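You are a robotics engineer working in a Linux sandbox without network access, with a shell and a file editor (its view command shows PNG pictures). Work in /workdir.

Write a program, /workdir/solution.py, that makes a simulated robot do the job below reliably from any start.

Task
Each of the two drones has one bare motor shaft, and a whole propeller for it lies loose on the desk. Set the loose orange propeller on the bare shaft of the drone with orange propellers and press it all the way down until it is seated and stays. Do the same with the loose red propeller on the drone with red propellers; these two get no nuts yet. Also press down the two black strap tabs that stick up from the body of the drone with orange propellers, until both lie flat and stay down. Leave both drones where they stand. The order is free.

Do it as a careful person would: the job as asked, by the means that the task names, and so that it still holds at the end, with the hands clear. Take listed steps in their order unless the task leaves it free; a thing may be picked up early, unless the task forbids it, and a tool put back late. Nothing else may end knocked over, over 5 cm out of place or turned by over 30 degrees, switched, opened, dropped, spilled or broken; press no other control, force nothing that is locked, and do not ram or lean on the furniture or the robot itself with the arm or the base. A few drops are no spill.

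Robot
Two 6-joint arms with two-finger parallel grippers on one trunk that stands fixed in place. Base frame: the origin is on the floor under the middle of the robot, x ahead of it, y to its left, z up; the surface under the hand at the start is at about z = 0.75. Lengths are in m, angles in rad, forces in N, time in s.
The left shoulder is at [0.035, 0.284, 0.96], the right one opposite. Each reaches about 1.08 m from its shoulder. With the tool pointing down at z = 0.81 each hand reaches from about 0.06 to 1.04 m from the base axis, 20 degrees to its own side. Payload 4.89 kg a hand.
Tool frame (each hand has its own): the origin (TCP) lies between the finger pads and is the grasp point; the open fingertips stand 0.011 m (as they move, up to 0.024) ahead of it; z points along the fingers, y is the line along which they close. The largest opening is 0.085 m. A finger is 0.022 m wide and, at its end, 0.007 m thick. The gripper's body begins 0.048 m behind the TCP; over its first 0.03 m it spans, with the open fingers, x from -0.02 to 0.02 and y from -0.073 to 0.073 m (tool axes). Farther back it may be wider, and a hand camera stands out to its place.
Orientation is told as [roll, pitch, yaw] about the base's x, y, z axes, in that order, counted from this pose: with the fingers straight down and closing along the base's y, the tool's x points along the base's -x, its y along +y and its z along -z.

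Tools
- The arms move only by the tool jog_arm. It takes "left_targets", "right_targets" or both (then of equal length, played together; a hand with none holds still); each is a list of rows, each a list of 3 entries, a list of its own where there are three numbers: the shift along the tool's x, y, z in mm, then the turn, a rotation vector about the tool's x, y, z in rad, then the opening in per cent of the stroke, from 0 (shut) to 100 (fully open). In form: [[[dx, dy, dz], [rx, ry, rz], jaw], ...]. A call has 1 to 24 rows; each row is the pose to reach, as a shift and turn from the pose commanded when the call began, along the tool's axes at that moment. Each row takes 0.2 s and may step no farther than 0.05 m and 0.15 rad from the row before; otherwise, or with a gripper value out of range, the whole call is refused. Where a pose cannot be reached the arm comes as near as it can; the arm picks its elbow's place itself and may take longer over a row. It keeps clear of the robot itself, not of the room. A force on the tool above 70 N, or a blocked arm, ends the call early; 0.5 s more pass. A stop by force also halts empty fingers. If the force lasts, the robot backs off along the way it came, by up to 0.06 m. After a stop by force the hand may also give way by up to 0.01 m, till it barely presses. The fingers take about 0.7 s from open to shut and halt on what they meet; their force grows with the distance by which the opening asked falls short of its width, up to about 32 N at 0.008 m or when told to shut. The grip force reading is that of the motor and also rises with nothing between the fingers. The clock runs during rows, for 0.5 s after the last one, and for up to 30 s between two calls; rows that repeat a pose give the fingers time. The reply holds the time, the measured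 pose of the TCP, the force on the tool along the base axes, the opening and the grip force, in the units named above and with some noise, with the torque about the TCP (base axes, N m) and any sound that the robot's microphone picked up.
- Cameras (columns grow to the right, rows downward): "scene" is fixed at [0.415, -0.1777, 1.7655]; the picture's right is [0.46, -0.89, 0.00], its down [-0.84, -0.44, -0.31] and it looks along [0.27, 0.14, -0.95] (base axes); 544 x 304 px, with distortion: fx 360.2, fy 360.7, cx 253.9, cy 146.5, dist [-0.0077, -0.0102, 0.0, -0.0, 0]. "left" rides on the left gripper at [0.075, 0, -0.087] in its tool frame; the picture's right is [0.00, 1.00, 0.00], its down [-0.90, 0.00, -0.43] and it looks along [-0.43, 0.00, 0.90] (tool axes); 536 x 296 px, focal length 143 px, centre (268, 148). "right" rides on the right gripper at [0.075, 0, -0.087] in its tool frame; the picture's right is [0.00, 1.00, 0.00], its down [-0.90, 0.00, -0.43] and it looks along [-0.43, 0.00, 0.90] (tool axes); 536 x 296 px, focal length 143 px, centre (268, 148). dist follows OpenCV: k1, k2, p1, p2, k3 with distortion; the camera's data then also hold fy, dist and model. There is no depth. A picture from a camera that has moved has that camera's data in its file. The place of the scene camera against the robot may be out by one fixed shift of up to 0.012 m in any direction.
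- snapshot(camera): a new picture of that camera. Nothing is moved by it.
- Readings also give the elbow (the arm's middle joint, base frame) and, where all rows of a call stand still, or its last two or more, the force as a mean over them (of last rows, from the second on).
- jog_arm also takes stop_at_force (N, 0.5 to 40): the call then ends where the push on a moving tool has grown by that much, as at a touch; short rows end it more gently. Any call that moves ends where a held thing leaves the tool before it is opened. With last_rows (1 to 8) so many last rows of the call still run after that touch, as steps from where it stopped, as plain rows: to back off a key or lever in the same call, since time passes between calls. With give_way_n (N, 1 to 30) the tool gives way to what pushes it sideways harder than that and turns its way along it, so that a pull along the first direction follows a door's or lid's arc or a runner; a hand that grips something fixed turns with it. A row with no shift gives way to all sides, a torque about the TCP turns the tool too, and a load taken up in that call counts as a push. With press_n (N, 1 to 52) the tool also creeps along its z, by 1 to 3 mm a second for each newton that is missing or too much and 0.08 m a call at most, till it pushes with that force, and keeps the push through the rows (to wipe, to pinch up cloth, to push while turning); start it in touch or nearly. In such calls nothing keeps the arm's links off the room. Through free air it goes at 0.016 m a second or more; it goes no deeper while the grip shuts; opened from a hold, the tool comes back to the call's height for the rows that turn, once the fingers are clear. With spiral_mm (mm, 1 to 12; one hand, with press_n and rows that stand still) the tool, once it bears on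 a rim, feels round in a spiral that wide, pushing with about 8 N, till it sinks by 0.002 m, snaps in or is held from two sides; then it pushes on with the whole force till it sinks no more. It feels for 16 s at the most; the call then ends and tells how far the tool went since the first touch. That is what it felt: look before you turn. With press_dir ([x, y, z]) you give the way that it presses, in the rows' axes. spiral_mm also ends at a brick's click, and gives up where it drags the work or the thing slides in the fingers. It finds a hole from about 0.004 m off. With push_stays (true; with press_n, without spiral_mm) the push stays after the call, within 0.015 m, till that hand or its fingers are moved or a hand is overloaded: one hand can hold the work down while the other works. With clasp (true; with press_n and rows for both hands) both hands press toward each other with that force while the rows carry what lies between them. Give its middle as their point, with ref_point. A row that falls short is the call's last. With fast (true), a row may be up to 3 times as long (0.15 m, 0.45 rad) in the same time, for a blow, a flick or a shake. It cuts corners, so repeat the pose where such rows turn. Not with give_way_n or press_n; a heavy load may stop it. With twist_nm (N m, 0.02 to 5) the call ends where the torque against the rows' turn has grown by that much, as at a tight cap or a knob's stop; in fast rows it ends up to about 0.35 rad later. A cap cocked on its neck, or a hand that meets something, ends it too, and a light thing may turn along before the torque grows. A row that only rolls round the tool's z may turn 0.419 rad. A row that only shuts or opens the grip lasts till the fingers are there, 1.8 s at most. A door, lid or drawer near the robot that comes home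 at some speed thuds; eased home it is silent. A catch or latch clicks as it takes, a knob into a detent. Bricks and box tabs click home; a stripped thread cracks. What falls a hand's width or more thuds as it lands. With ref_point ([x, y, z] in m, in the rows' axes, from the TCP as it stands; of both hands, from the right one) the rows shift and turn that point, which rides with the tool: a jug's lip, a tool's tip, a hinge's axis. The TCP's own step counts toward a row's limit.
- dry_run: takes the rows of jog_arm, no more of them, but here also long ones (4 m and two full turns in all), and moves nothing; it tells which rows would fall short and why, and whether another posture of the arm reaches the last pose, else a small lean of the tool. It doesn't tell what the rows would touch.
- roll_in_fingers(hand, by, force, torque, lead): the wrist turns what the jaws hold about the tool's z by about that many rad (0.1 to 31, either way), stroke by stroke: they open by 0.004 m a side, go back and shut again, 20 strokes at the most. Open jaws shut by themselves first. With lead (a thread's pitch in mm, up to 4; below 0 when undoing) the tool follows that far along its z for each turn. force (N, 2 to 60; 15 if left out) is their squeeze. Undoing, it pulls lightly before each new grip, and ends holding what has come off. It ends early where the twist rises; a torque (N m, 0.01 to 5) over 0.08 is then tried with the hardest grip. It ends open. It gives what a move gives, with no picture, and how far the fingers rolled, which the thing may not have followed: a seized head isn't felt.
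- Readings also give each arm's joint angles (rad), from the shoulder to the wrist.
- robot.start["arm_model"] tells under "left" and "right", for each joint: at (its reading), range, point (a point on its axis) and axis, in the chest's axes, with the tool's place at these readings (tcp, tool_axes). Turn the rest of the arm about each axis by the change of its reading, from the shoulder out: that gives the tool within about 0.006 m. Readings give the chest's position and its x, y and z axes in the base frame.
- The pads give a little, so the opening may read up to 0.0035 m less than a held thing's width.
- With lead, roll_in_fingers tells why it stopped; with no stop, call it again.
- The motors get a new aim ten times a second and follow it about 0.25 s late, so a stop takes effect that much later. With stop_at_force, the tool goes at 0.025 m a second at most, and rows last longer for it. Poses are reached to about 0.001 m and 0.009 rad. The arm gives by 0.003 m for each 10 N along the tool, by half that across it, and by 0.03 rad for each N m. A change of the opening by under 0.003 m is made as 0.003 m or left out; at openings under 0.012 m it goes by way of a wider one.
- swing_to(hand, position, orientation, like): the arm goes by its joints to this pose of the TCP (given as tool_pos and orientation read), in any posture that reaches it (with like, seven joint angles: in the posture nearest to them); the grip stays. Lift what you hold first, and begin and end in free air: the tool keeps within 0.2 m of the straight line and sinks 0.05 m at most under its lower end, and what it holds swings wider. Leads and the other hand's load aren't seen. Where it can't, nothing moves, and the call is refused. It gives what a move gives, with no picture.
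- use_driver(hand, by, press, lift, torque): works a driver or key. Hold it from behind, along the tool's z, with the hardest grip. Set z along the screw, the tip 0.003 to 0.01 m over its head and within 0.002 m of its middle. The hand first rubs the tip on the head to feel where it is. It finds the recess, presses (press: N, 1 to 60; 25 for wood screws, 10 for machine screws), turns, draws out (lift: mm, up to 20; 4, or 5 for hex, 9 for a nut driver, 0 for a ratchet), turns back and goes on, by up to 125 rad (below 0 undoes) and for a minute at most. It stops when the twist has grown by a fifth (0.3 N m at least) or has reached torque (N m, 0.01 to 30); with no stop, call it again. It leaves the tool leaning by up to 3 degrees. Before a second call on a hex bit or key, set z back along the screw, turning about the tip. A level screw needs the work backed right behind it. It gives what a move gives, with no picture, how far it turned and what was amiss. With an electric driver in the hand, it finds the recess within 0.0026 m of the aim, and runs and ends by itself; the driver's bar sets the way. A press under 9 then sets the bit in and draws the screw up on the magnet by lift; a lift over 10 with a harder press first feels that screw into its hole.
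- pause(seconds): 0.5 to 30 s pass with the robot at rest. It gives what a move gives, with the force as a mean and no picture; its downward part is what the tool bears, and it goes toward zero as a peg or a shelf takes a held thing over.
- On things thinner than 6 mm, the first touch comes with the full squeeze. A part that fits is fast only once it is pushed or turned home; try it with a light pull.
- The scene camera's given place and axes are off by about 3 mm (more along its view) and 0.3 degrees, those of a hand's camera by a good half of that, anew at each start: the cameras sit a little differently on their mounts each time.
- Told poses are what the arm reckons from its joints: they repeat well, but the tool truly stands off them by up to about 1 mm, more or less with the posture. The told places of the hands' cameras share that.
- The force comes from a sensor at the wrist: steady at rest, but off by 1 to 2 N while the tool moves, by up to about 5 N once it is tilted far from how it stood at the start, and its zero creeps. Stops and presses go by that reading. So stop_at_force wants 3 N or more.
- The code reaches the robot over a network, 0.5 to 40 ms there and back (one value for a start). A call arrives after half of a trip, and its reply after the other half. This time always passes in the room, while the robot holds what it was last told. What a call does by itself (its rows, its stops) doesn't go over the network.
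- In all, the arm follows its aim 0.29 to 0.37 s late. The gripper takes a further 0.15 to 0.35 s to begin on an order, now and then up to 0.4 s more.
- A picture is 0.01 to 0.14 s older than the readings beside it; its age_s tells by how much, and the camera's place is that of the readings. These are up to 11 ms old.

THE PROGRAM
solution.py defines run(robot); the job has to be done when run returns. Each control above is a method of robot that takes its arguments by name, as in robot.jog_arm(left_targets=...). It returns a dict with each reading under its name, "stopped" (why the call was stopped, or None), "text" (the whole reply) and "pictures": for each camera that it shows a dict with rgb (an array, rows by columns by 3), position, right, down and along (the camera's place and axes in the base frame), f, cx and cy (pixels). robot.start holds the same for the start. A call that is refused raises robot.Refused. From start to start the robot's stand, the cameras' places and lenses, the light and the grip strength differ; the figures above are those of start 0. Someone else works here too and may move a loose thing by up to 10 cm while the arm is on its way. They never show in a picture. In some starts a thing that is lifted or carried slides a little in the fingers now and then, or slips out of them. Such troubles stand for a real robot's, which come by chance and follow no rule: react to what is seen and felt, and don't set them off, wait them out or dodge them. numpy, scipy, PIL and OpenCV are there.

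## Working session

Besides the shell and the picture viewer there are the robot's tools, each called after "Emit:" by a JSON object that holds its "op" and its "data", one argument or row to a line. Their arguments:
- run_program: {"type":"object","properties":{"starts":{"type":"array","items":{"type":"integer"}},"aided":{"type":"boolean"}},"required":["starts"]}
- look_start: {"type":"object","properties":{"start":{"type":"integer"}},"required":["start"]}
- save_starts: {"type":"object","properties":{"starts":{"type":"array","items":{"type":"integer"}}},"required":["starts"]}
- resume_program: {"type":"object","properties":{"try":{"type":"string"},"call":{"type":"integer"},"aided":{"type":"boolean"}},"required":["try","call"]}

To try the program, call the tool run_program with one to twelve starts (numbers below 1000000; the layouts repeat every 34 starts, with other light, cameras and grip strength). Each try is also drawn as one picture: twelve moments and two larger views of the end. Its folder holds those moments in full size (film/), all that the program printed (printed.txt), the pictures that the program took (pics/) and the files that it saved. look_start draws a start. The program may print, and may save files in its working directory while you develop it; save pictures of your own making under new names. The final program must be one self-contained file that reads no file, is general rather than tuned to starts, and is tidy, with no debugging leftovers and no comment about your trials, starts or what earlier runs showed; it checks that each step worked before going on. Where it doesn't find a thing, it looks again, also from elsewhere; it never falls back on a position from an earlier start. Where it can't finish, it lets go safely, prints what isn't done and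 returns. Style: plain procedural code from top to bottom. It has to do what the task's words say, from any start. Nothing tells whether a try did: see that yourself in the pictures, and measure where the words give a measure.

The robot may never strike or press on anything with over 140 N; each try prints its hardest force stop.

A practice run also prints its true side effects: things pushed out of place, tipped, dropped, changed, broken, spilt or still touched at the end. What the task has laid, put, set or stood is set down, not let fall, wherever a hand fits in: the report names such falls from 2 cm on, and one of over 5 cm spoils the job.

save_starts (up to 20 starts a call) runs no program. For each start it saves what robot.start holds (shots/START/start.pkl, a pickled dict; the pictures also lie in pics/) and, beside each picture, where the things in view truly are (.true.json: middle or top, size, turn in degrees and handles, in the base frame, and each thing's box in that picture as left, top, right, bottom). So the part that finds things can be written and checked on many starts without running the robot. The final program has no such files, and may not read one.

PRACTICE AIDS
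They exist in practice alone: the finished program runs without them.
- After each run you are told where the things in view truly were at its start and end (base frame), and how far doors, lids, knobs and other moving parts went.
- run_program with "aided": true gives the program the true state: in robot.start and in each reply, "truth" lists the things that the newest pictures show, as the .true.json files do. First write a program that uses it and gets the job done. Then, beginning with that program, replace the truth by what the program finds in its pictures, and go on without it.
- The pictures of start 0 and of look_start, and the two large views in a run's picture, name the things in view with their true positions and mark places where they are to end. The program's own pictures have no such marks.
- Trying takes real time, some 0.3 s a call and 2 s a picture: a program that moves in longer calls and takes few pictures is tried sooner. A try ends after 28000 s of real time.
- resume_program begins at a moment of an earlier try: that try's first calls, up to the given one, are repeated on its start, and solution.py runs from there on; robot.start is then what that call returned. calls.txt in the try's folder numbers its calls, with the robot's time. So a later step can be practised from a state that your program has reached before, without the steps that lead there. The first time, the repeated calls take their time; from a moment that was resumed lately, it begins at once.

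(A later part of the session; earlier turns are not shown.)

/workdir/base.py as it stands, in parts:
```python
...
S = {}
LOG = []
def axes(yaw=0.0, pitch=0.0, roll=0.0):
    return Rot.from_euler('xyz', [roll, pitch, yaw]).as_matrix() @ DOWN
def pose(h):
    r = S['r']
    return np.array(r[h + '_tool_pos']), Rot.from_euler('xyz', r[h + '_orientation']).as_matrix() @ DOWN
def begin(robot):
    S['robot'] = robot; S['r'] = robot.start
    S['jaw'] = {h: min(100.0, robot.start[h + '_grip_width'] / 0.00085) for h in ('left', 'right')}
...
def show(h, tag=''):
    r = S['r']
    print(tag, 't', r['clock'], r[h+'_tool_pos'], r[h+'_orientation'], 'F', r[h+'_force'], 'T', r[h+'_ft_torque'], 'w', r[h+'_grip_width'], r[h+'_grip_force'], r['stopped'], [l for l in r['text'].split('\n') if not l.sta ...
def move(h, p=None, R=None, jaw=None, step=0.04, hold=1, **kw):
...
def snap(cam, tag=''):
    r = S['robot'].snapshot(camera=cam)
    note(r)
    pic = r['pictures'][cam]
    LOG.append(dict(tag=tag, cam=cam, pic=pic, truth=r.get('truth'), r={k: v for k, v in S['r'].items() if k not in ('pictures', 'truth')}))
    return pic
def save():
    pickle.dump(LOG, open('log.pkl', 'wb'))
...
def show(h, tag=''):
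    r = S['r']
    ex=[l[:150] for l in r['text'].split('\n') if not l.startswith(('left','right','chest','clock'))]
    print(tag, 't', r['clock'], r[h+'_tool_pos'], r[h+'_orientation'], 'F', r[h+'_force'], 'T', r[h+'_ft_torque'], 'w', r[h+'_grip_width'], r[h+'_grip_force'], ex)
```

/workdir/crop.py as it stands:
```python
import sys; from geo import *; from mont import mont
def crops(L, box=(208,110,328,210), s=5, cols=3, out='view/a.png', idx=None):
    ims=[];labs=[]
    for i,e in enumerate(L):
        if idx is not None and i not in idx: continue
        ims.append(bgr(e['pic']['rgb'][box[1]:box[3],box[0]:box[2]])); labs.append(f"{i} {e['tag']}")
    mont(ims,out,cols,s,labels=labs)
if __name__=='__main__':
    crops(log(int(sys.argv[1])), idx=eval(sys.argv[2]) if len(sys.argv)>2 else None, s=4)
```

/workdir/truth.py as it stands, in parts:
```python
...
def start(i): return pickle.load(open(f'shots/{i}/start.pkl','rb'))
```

View /workdir/view/a.png

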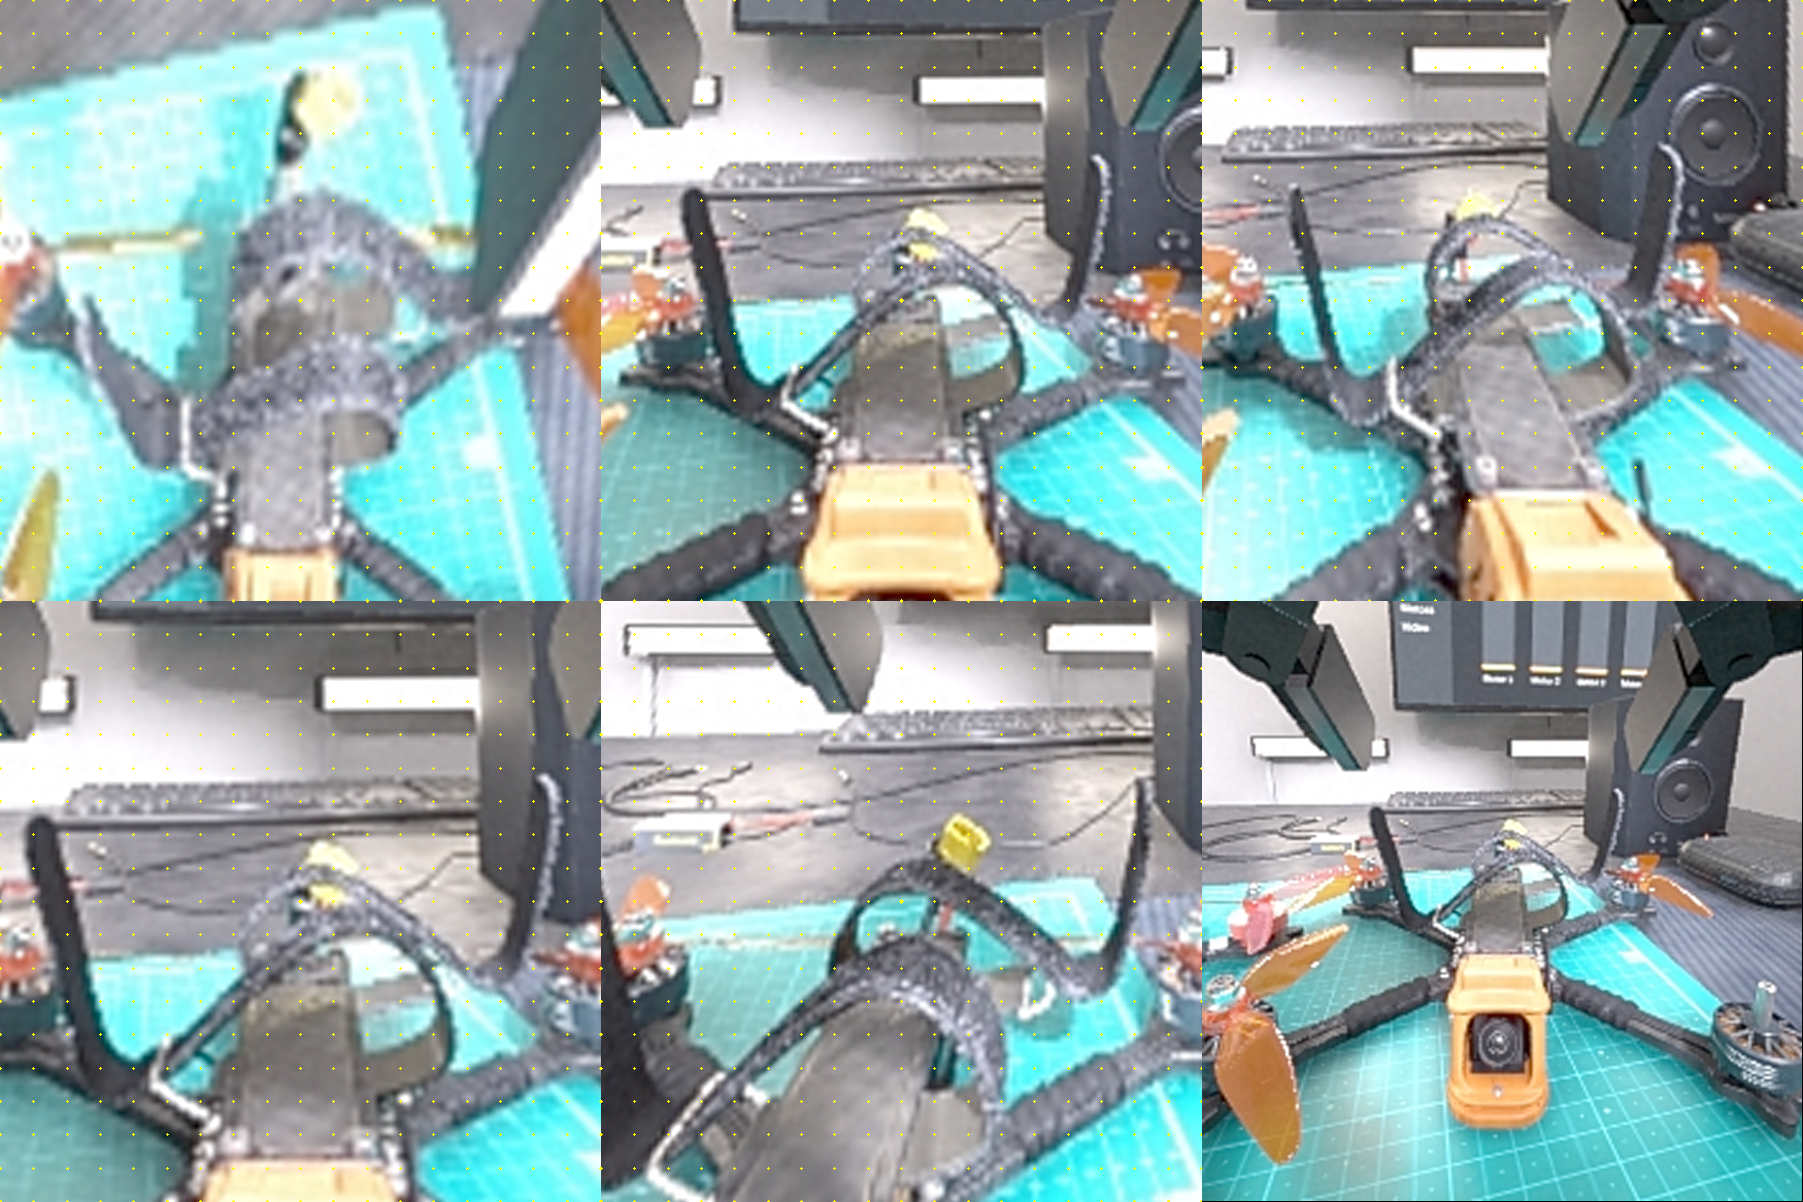

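```bash
cd /workdir; cat >> base.py <<'E'
def tn(name, key='now'):
    for t in S['r'].get('truth') or []:
        if t['name'] == name: return t.get(key)
E
cat > e6.py <<'E'
def run(robot):
    begin(robot)
    h='right'
    C=np.array([0.8253,-0.176,0]); a=np.radians(-9.3); u=np.array([np.cos(a),np.sin(a),0]); v=np.array([-np.sin(a),np.cos(a),0]); Z=np.array([0,0,1.])
    R=axes(a)
    move(h,C+Z*0.93,R,jaw=0); snap(h,'top')
    for name,uu,sg,vs,zz in (('amber drone nose strap tab',0.006,1,(0.07,0.05,0.035,0.025,0.018),0.829),('amber drone tail strap tab',0.051,-1,(0.07,0.055,0.04,0.032,0.026),0.826)):
        P=lambda vv,z: C+u*uu+v*sg*vv+Z*(z+0.024)
        move(h,P(0.095,0.88),R); move(h,P(0.095,zz),R,step=0.02); snap(h,'beside')
        for vv in vs:
            move(h,P(vv,zz),R,step=0.005,hold=3); show(h,f'{vv} {tn(name)}')
        snap(h,'swept')
        for z in np.arange(zz-0.002,0.805,-0.002):
            move(h,P(vv,z),R,hold=3); show(h,f'{z:.3f} {tn(name)}')
            if S['r']['right_force'][2]>10: break
        snap(h,'pressed')
        move(h,P(vv,0.88),R,step=0.01,hold=5); snap(h,'up'); show(h,f'up {tn(name)}')
    move(h,C+Z*0.93,R,jaw=100); 
    move(h,C+u*-0.06+Z*0.88,axes(a,-0.9)); snap(h,'front')
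    save()
E
cat base.py e6.py > solution.py
```

```text
(no output)
```

Emit:
{"op": "run_program", "data": {
  "starts": [0],
  "aided": true
}}

```text
start 0: the program ran to its end; ended at 61 s after 44 calls; force stops 0; side effects: none; picture: runs/008_start0/film.png
truly, at the start (base frame, m): amber drone nose port motor middle [0.745, -0.255, 0.776], turned to -0.0 degrees (shut 0.0, open 360.0); red drone nose starboard motor middle [0.765, 0.159, 0.776], turned to 0.0 degrees (shut 0.0, open 360.0); amber drone nose strap tab middle [0.839, -0.125, 0.808], turned to 70.0 degrees (shut 0.0, open 70.0); amber drone tail strap tab middle [0.864, -0.251, 0.817], turned to 70.0 degrees (shut 0.0, open 70.0); amber nose port propeller middle [0.75, -0.446, 0.757], turned -90.0 degrees; drone video goggles middle [0.793, -0.642, 0.801], turned -20.0 degrees; red drone nose strap tab middle [0.827, 0.097, 0.796], turned to -0.0 degrees (shut 0.0, open 70.0); red nose port propeller middle [0.74, -0.031, 0.786], turned -89.0 degrees; red drone nose battery strap middle [0.822, 0.072, 0.79], slid to -0.0 (shut -0.003, open 0.003); red drone nose port motor middle [0.736, -0.019, 0.775], turned to 0.3 degrees (shut 0.0, open 360.0); red nose starboard propeller middle [0.763, 0.321, 0.754], turned -90.0 degrees; red-propeller drone middle [0.817, 0.059, 0.777], turned -99.0 degrees; padded pouch middle [0.92, -0.427, 0.77]; amber tail port propeller middle [0.868, -0.271, 0.788], turned -90.0 degrees; amber drone tail port motor middle [0.877, -0.278, 0.776], turned to -0.0 degrees (shut 0.0, open 360.0); red drone tail battery strap middle [0.861, 0.04, 0.792], slid to -0.0 (shut -0.003, open 0.003)
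truly, at the end (base frame, m): amber drone nose port motor middle [0.745, -0.256, 0.776], turned to -0.0 degrees (shut 0.0, open 360.0); red drone nose starboard motor middle [0.766, 0.159, 0.776], turned to 0.0 degrees (shut 0.0, open 360.0); amber drone nose strap tab middle [0.834, -0.157, 0.81], turned to -0.0 degrees (shut 0.0, open 70.0); amber drone tail strap tab middle [0.87, -0.218, 0.81], turned to -0.0 degrees (shut 0.0, open 70.0); amber drone nose battery strap middle [0.83, -0.18, 0.797], slid to -0.0005 (shut -0.003, open 0.003); amber-propeller drone middle [0.825, -0.176, 0.777], turned -99.0 degrees; propeller nut middle [0.772, -0.074, 0.795], turned -90.0 degrees; amber nose starboard propeller middle [0.777, -0.062, 0.788], turned -90.0 degrees; amber drone tail battery strap middle [0.873, -0.196, 0.797], slid to 0.0004 (shut -0.003, open 0.003); amber drone nose starboard motor middle [0.772, -0.074, 0.776], turned to -0.8 degrees (shut 0.0, open 360.0); desk pad middle [0.825, -0.147, 0.751], turned -89.0 degrees; amber drone power wires middle [0.91, -0.19, 0.787], turned to -0.0 degrees (shut -10.0, open 10.0); propeller nut middle [0.735, -0.019, 0.793], turned -90.0 degrees; red nose port propeller middle [0.74, -0.03, 0.786], turned -90.0 degrees; amber tail starboard propeller middle [0.907, -0.111, 0.788], turned -90.0 degrees; red drone nose port motor middle [0.735, -0.019, 0.775], turned to -0.1 degrees (shut 0.0, open 360.0)
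truly, parts that move: amber drone nose port motor turns from 0 (shut) to 360 (open) degrees: -0 at the start, -0 to -0 on the way, -0 at the end; red drone nose starboard motor turns from 0 (shut) to 360 (open) degrees: 0 at the start, 0 to 0 on the way, 0 at the end; amber drone nose strap tab turns from 0 (shut) to 70 (open) degrees: 70 at the start, -0 to 70 on the way, -0 at the end; amber drone tail strap tab turns from 0 (shut) to 70 (open) degrees: 70 at the start, -0 to 70 on the way, -0 at the end; red drone nose strap tab turns from 0 (shut) to 70 (open) degrees: -0 at the start, -0 to -0 on the way, -0 at the end; red drone nose battery strap slides from -3 (shut) to 3 (open) mm: -0 at the start, -0 to -0 on the way, -0 at the end; red drone nose port motor turns from 0 (shut) to 360 (open) degrees: 0.3 at the start, -0.1 to 0.3 on the way, -0.1 at the end; amber drone tail port motor turns from 0 (shut) to 360 (open) degrees: -0 at the start, -0 to -0 on the way, -0 at the end
] F [0.7, 0.9, -0.2] T [-0.11, 0.1, 0.02] w 0.0 26.0 []
0.823 -0.0 t 20.6 [0.8335, -0.1592, 0.8469] [0.0, 0.002, -0.164] F [0.8, 0.1, -0.8] T [-0.01, 0.11, 0.03] w 0.0 25.6 ['heard: click']
0.821 -0.0 t 22.1 [0.8342, -0.1591, 0.8453] [0.0, 0.002, -0.164] F [0.6, 0.1, -0.5] T [0.0, 0.07, 0.02] w 0.0 25.5 []
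0.819 -0.0 t 23.6 [0.8347, -0.1597, 0.8431] [0.0, 0.002, -0.164] F [0.3, 0.2, -0.8] T [-0.04, 0.03, 0.03] w 0.0 25.9 []
0.817 -0.0 t 25.1 [0.834, -0.1589, 0.8412] [0.005, -0.005, -0.155] F [0.9, -0.3, -0.8] T [0.03, 0.12, 0.02] w 0.0 26.2 []
0.815 -0.0 t 26.6 [0.8342, -0.1591, 0.8395] [-0.007, -0.004, -0.164] F [0.7, -0.3, 1.9] T [0.06, 0.07, 0.02] w 0.0 26.1 []
0.813 -0.0 t 28.0 [0.8343, -0.1591, 0.8391] [0.0, 0.0, -0.164] F [0.4, -1.0, 5.3] T [0.07, 0.1, 0.03] w 0.0 26.0 []
0.811 -0.0 t 29.5 [0.8342, -0.1593, 0.8388] [0.0, -0.003, -0.164] F [0.4, -1.0, 11.6] T [0.07, 0.1, 0.03] w 0.0 25.8 []
up -0.0 t 32.6 [0.8339, -0.1594, 0.8974] [0.0, 0.002, -0.164] F [-0.2, -0.4, 0.3] T [0.05, -0.03, 0.01] w 0.0 25.8 []
0.07 51.6 t 38.2 [0.8642, -0.2545, 0.8498] [0.002, 0.002, -0.162] F [0.5, -0.4, 0.1] T [0.06, 0.05, 0.02] w 0.0 25.5 []
0.055 31.3 t 40.3 [0.8664, -0.2379, 0.8501] [-0.005, -0.003, -0.164] F [0.9, -0.2, -0.6] T [0.04, 0.11, 0.02] w 0.0 26.0 []
0.04 17.2 t 42.1 [0.8698, -0.224, 0.8495] [0.002, 0.0, -0.164] F [0.3, -0.5, 0.3] T [0.08, 0.04, 0.01] w 0.0 25.8 []
0.032 11.0 t 43.8 [0.8704, -0.2154, 0.8504] [0.002, 0.002, -0.164] F [0.8, -0.1, -0.2] T [0.01, 0.08, 0.02] w 0.0 25.6 []
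0.026 -0.0 t 45.5 [0.8712, -0.2107, 0.8498] [0.002, 0.002, -0.164] F [1.5, -0.3, -0.3] T [0.04, 0.2, 0.01] w 0.0 25.6 ['heard: click']
0.824 -0.0 t 47.0 [0.8714, -0.2091, 0.8481] [-0.005, -0.002, -0.157] F [0.0, -1.0, -0.6] T [0.14, -0.02, 0.02] w 0.0 25.7 []
0.822 -0.0 t 48.5 [0.8719, -0.2099, 0.8458] [-0.005, -0.002, -0.166] F [0.2, 0.0, 0.5] T [-0.01, 0.02, 0.03] w 0.0 25.8 []
0.820 -0.0 t 50.0 [0.8713, -0.2105, 0.8441] [0.002, 0.004, -0.166] F [1.3, -0.1, -0.7] T [0.01, 0.16, 0.02] w 0.0 25.8 []
0.818 -0.0 t 51.5 [0.8707, -0.2099, 0.8429] [0.002, 0.002, -0.155] F [1.0, -2.0, 2.0] T [0.03, -0.01, 0.03] w 0.0 26.0 []
0.816 -0.0 t 53.0 [0.8715, -0.2095, 0.8426] [0.007, -0.007, -0.164] F [0.2, -1.9, 7.1] T [0.03, 0.09, 0.06] w 0.0 25.3 []
0.814 -0.0 t 54.5 [0.8725, -0.2094, 0.8422] [0.0, -0.002, -0.164] F [0.7, -0.9, 13.3] T [-0.03, 0.13, 0.03] w 0.0 25.8 []
up -0.0 t 57.6 [0.871, -0.2104, 0.896] [-0.001, 0.003, -0.164] F [-0.2, 0.4, -0.3] T [-0.04, -0.03, 0.0] w 0.0 26.0 []
```

```bash
cd /workdir; head -12 runs/008*/printed.txt | cut -c1-200; python3 -c "
from crop import *
crops(log(8),box=(168,60,368,210),s=2,cols=4)"
```

```text
0.07 63.7 t 8.4 [0.8429, -0.1079, 0.853] [0.002, 0.002, -0.164] F [0.7, 0.0, 0.1] T [0.0, 0.09, 0.02] w 0.0 25.7 []
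0.05 44.2 t 10.7 [0.8395, -0.127, 0.8528] [-0.005, -0.003, -0.155] F [1.1, -0.2, -1.1] T [0.03, 0.15, 0.01] w 0.0 25.9 []
0.035 27.4 t 12.7 [0.8361, -0.1429, 0.8526] [0.001, 0.002, -0.164] F [0.4, -0.3, -0.2] T [0.03, 0.06, 0.02] w 0.0 26.0 []
0.025 19.2 t 14.4 [0.8354, -0.152, 0.8536] [0.001, 0.002, -0.164] F [1.1, 0.3, -0.6] T [-0.04, 0.16, 0.03] w 0.0 25.3 []
0.018 12.6 t 16.1 [0.8336, -0.1595, 0.8529] [0.001, 0.002, -0.164] F [1.1, 0.3, -0.4] T [-0.04, 0.16, 0.02] w 0.0 25.6 []
0.827 10.8 t 17.6 [0.8349, -0.1597, 0.8509] [-0.005, -0.003, -0.164] F [0.6, 0.2, 0.2] T [-0.03, 0.08, 0.03] w 0.0 25.8 []
0.825 10.0 t 19.1 [0.8343, -0.1587, 0.8487] [0.004, -0.003, -0.157] F [0.7, 0.9, -0.2] T [-0.11, 0.1, 0.02] w 0.0 26.0 []
0.823 -0.0 t 20.6 [0.8335, -0.1592, 0.8469] [0.0, 0.002, -0.164] F [0.8, 0.1, -0.8] T [-0.01, 0.11, 0.03] w 0.0 25.6 ['heard: click']
0.821 -0.0 t 22.1 [0.8342, -0.1591, 0.8453] [0.0, 0.002, -0.164] F [0.6, 0.1, -0.5] T [0.0, 0.07, 0.02] w 0.0 25.5 []
0.819 -0.0 t 23.6 [0.8347, -0.1597, 0.8431] [0.0, 0.002, -0.164] F [0.3, 0.2, -0.8] T [-0.04, 0.03, 0.03] w 0.0 25.9 []
0.817 -0.0 t 25.1 [0.834, -0.1589, 0.8412] [0.005, -0.005, -0.155] F [0.9, -0.3, -0.8] T [0.03, 0.12, 0.02] w 0.0 26.2 []
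0.815 -0.0 t 26.6 [0.8342, -0.1591, 0.8395] [-0.007, -0.004, -0.164] F [0.7, -0.3, 1.9] T [0.06, 0.07, 0.02] w 0.0 26.1 []
```

View /workdir/view/a.png

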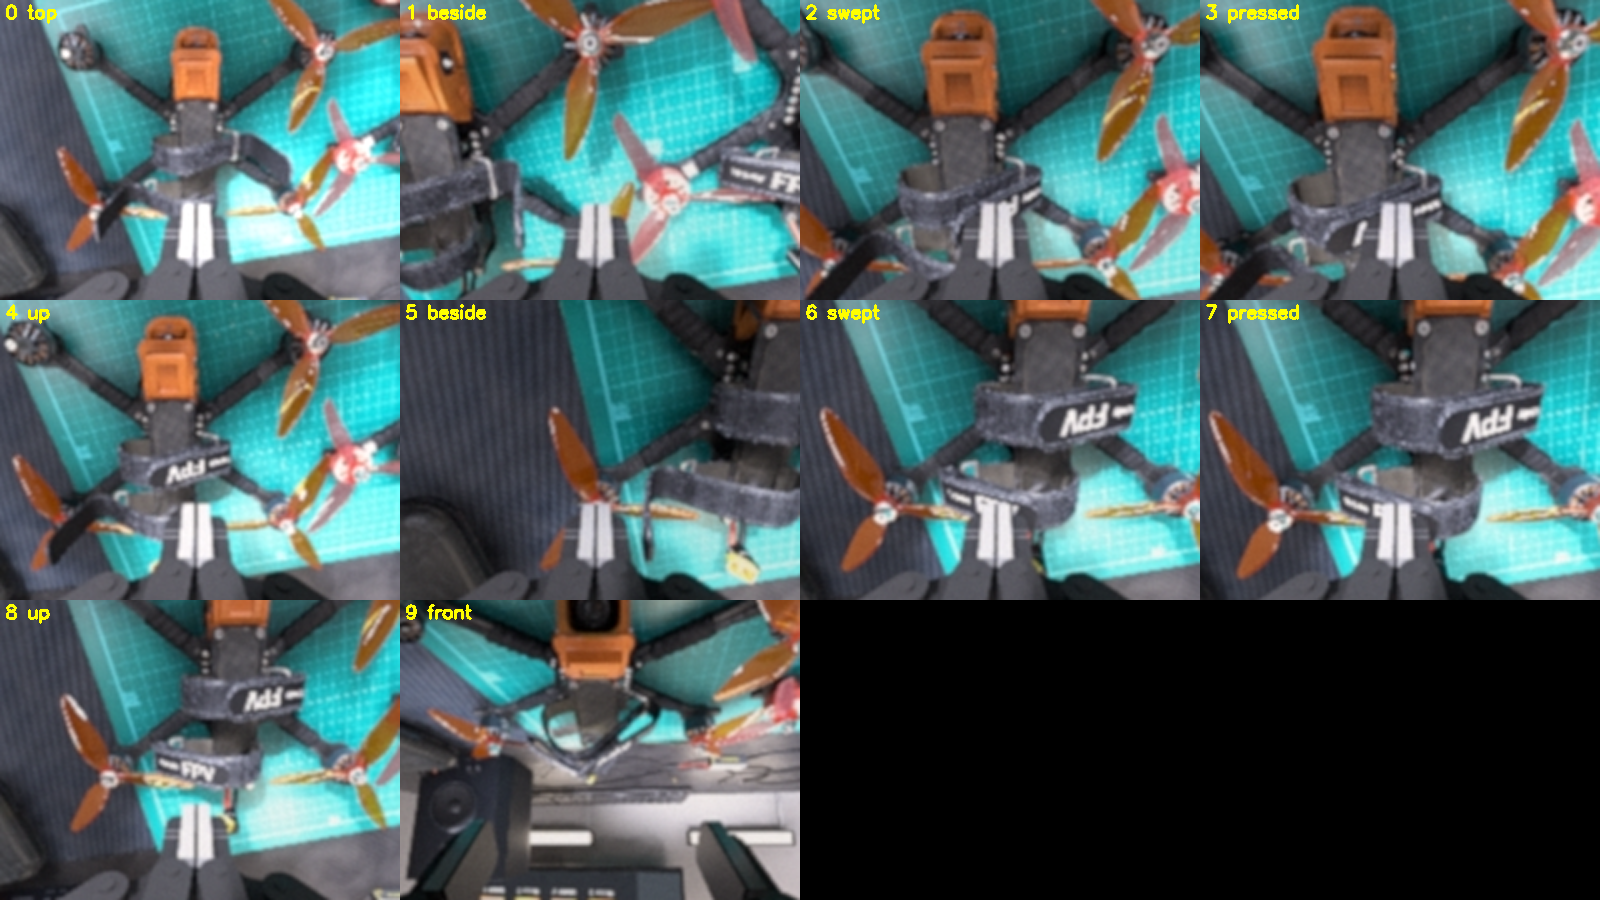

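```bash
cd /workdir; cat > e7.py <<'E'
Z=np.array([0,0,1.]); CAM=np.array([0.075,0,-0.087]); K={}
def see(h,tag):
    snap(h,tag)
    for t in LOG[-1]['truth']: K[t['name']]=t
    LOG[-1]['known']=dict(K)
def over(h,c,zc,yaw=0,pitch=0):
    R=axes(yaw,pitch); move(h,np.array([c[0],c[1],zc])-R@CAM,R,hold=2)
def lift(h,z): 
    p,R=pose(h); move(h,[p[0],p[1],max(z,p[2])],R,step=0.02)
def park(h):
    lift(h,0.95); move(h,[0.58,0.45 if h=='left' else -0.45,1.03],axes(),jaw=100)
def hubof(name):
    t=K[name]; a=np.radians(t['yaw']+90); off,b=((0,0.015),-90) if 'amber' in name else ((0.0065,0.0085),-76)
    hub=np.array(t['centre'])+Rot.from_euler('z',a).apply([*off,0]); hub[2]=t['foot_top_z'][0]
    return hub,np.radians((b+t['yaw']+90+60)%120-60)
def heard(): return [l for l in S['r']['text'].split('\n') if l.startswith(('heard','stopped','the '))]
def fit(h,name,motor,drone):
    over(h,K[drone]['centre'],1.02,0,0.25); see(h,'drone '+drone)
    over(h,K[motor]['centre'],0.935); see(h,'motor top'); 
    m=np.array(K[motor]['centre']); move(h,[m[0]+0.025,m[1],0.845],axes(),hold=2); see(h,'motor oblique')
    lift(h,0.88)
    if name not in K: over(h,[m[0],m[1]+(0.17 if h=='left' else -0.17)],1.0); see(h,'search')
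    for attempt in range(3):
        for i in range(3):
            hub,yaw=hubof(name); over(h,hub,0.92,yaw,0.15); see(h,'prop top')
            if np.linalg.norm(hubof(name)[0]-hub)<0.003: break
            print('MOVED',hubof(name)[0]-hub)
        R=axes(yaw); p=hub-R[:,0]*0.017
        move(h,p+Z*0.05,R,jaw=28,hold=3); see(h,'pregrasp')
        if np.linalg.norm(hubof(name)[0]-hub)>0.003: print('MOVED late',hubof(name)[0]-hub); lift(h,0.85); continue
        move(h,p+Z*0.020,R,step=0.003,stop_at_force=4); zt=pose(h)[0][2]; p[2]=zt+0.001; move(h,p,R); see(h,'down')
        p=p+R[:,0]*0.010; move(h,p,R,step=0.002,jaw=20,hold=2); move(h,jaw=0,hold=5); w=S['r'][h+'_grip_width']
        move(h,p+Z*0.015,R,step=0.01); see(h,'held'); print(name,'touch',round(zt-hub[2],4),'w',w,K[name]['tilt'],heard())
        R=axes(0); m=np.array(K[motor]['centre']); m[2]=0
        if S['r'][h+'_grip_width']>0.008: move(h,p+Z*0.06,R,step=0.01); print(heard())
        if S['r'][h+'_grip_width']>0.008: move(h,m-R[:,0]*0.0102+Z*0.835,R,step=0.02); print(heard())
        see(h,'carried'); print(S['r'][h+'_grip_width'],K[name])
        if S['r'][h+'_grip_width']<0.008: print('LOST'); lift(h,0.88); move(h,jaw=100,hold=4); see(h,'lost'); continue
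        move(h,m-R[:,0]*0.0102+Z*0.825,R,step=0.005,hold=2); see(h,'near')
        move(h,hold=3,press_n=20,spiral_mm=4); print(pose(h)[0],heard()); see(h,'pressed')
        move(h,jaw=22,hold=4); lift(h,0.85); move(h,jaw=100); over(h,m,0.935); see(h,'seated top'); print(K[name]['foot_top_z'])
        move(h,[m[0]+0.025,m[1],0.845],axes(),hold=2); see(h,'seated oblique')
        break
    park(h)
def run(robot):
    begin(robot)
    for t in robot.start['truth']: K[t['name']]=t
    for h,y in (('left',0.25),('right',-0.25)):
        over(h,[0.76,y],1.10,0,0.25)
    for h in ('left','right'): see(h,'overview')
    park('left'); h='right'
    m=np.array(K['amber drone nose port motor']['centre']); C=m+[0.0803,0.079,0]; C[2]=0
    K.setdefault('amber-propeller drone',{'centre':C}); K.setdefault('red-propeller drone',{'centre':C+[-0.008,0.235,0]})
    a=np.radians(-9.3); u=np.array([np.cos(a),np.sin(a),0]); v=np.array([-np.sin(a),np.cos(a),0]); R=axes(a)
    over(h,C,1.02,0,0.25); see(h,'drone open')
    over(h,C+u*0.028,0.98,a,0.1); see(h,'tabs open')
    for name,uu,sg,vv,zz in (('amber drone nose strap tab',0.006,1,0.018,0.828),('amber drone tail strap tab',0.051,-1,0.028,0.828)):
        P=lambda vv,z: C+u*uu+v*sg*vv+Z*(z+0.024)
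        move(h,P(0.095,0.87),R,jaw=0); move(h,P(0.095,zz),R,step=0.02); move(h,P(vv,zz),R,step=0.008); x=heard()
        move(h,P(vv,0.805),R,step=0.003,stop_at_force=6); print(name,pose(h)[0][2],x,heard()[:1]); move(h,P(vv,0.87),R,step=0.02)
    move(h,jaw=100); over(h,C+u*0.028,0.98,a,0.1); see(h,'tabs shut')
    fit('right','amber nose port propeller','amber drone nose port motor','amber-propeller drone')
    fit('left','red nose starboard propeller','red drone nose starboard motor','red-propeller drone')
    save()
E
cat base.py e7.py > solution.py
```

```text
(no output)
```

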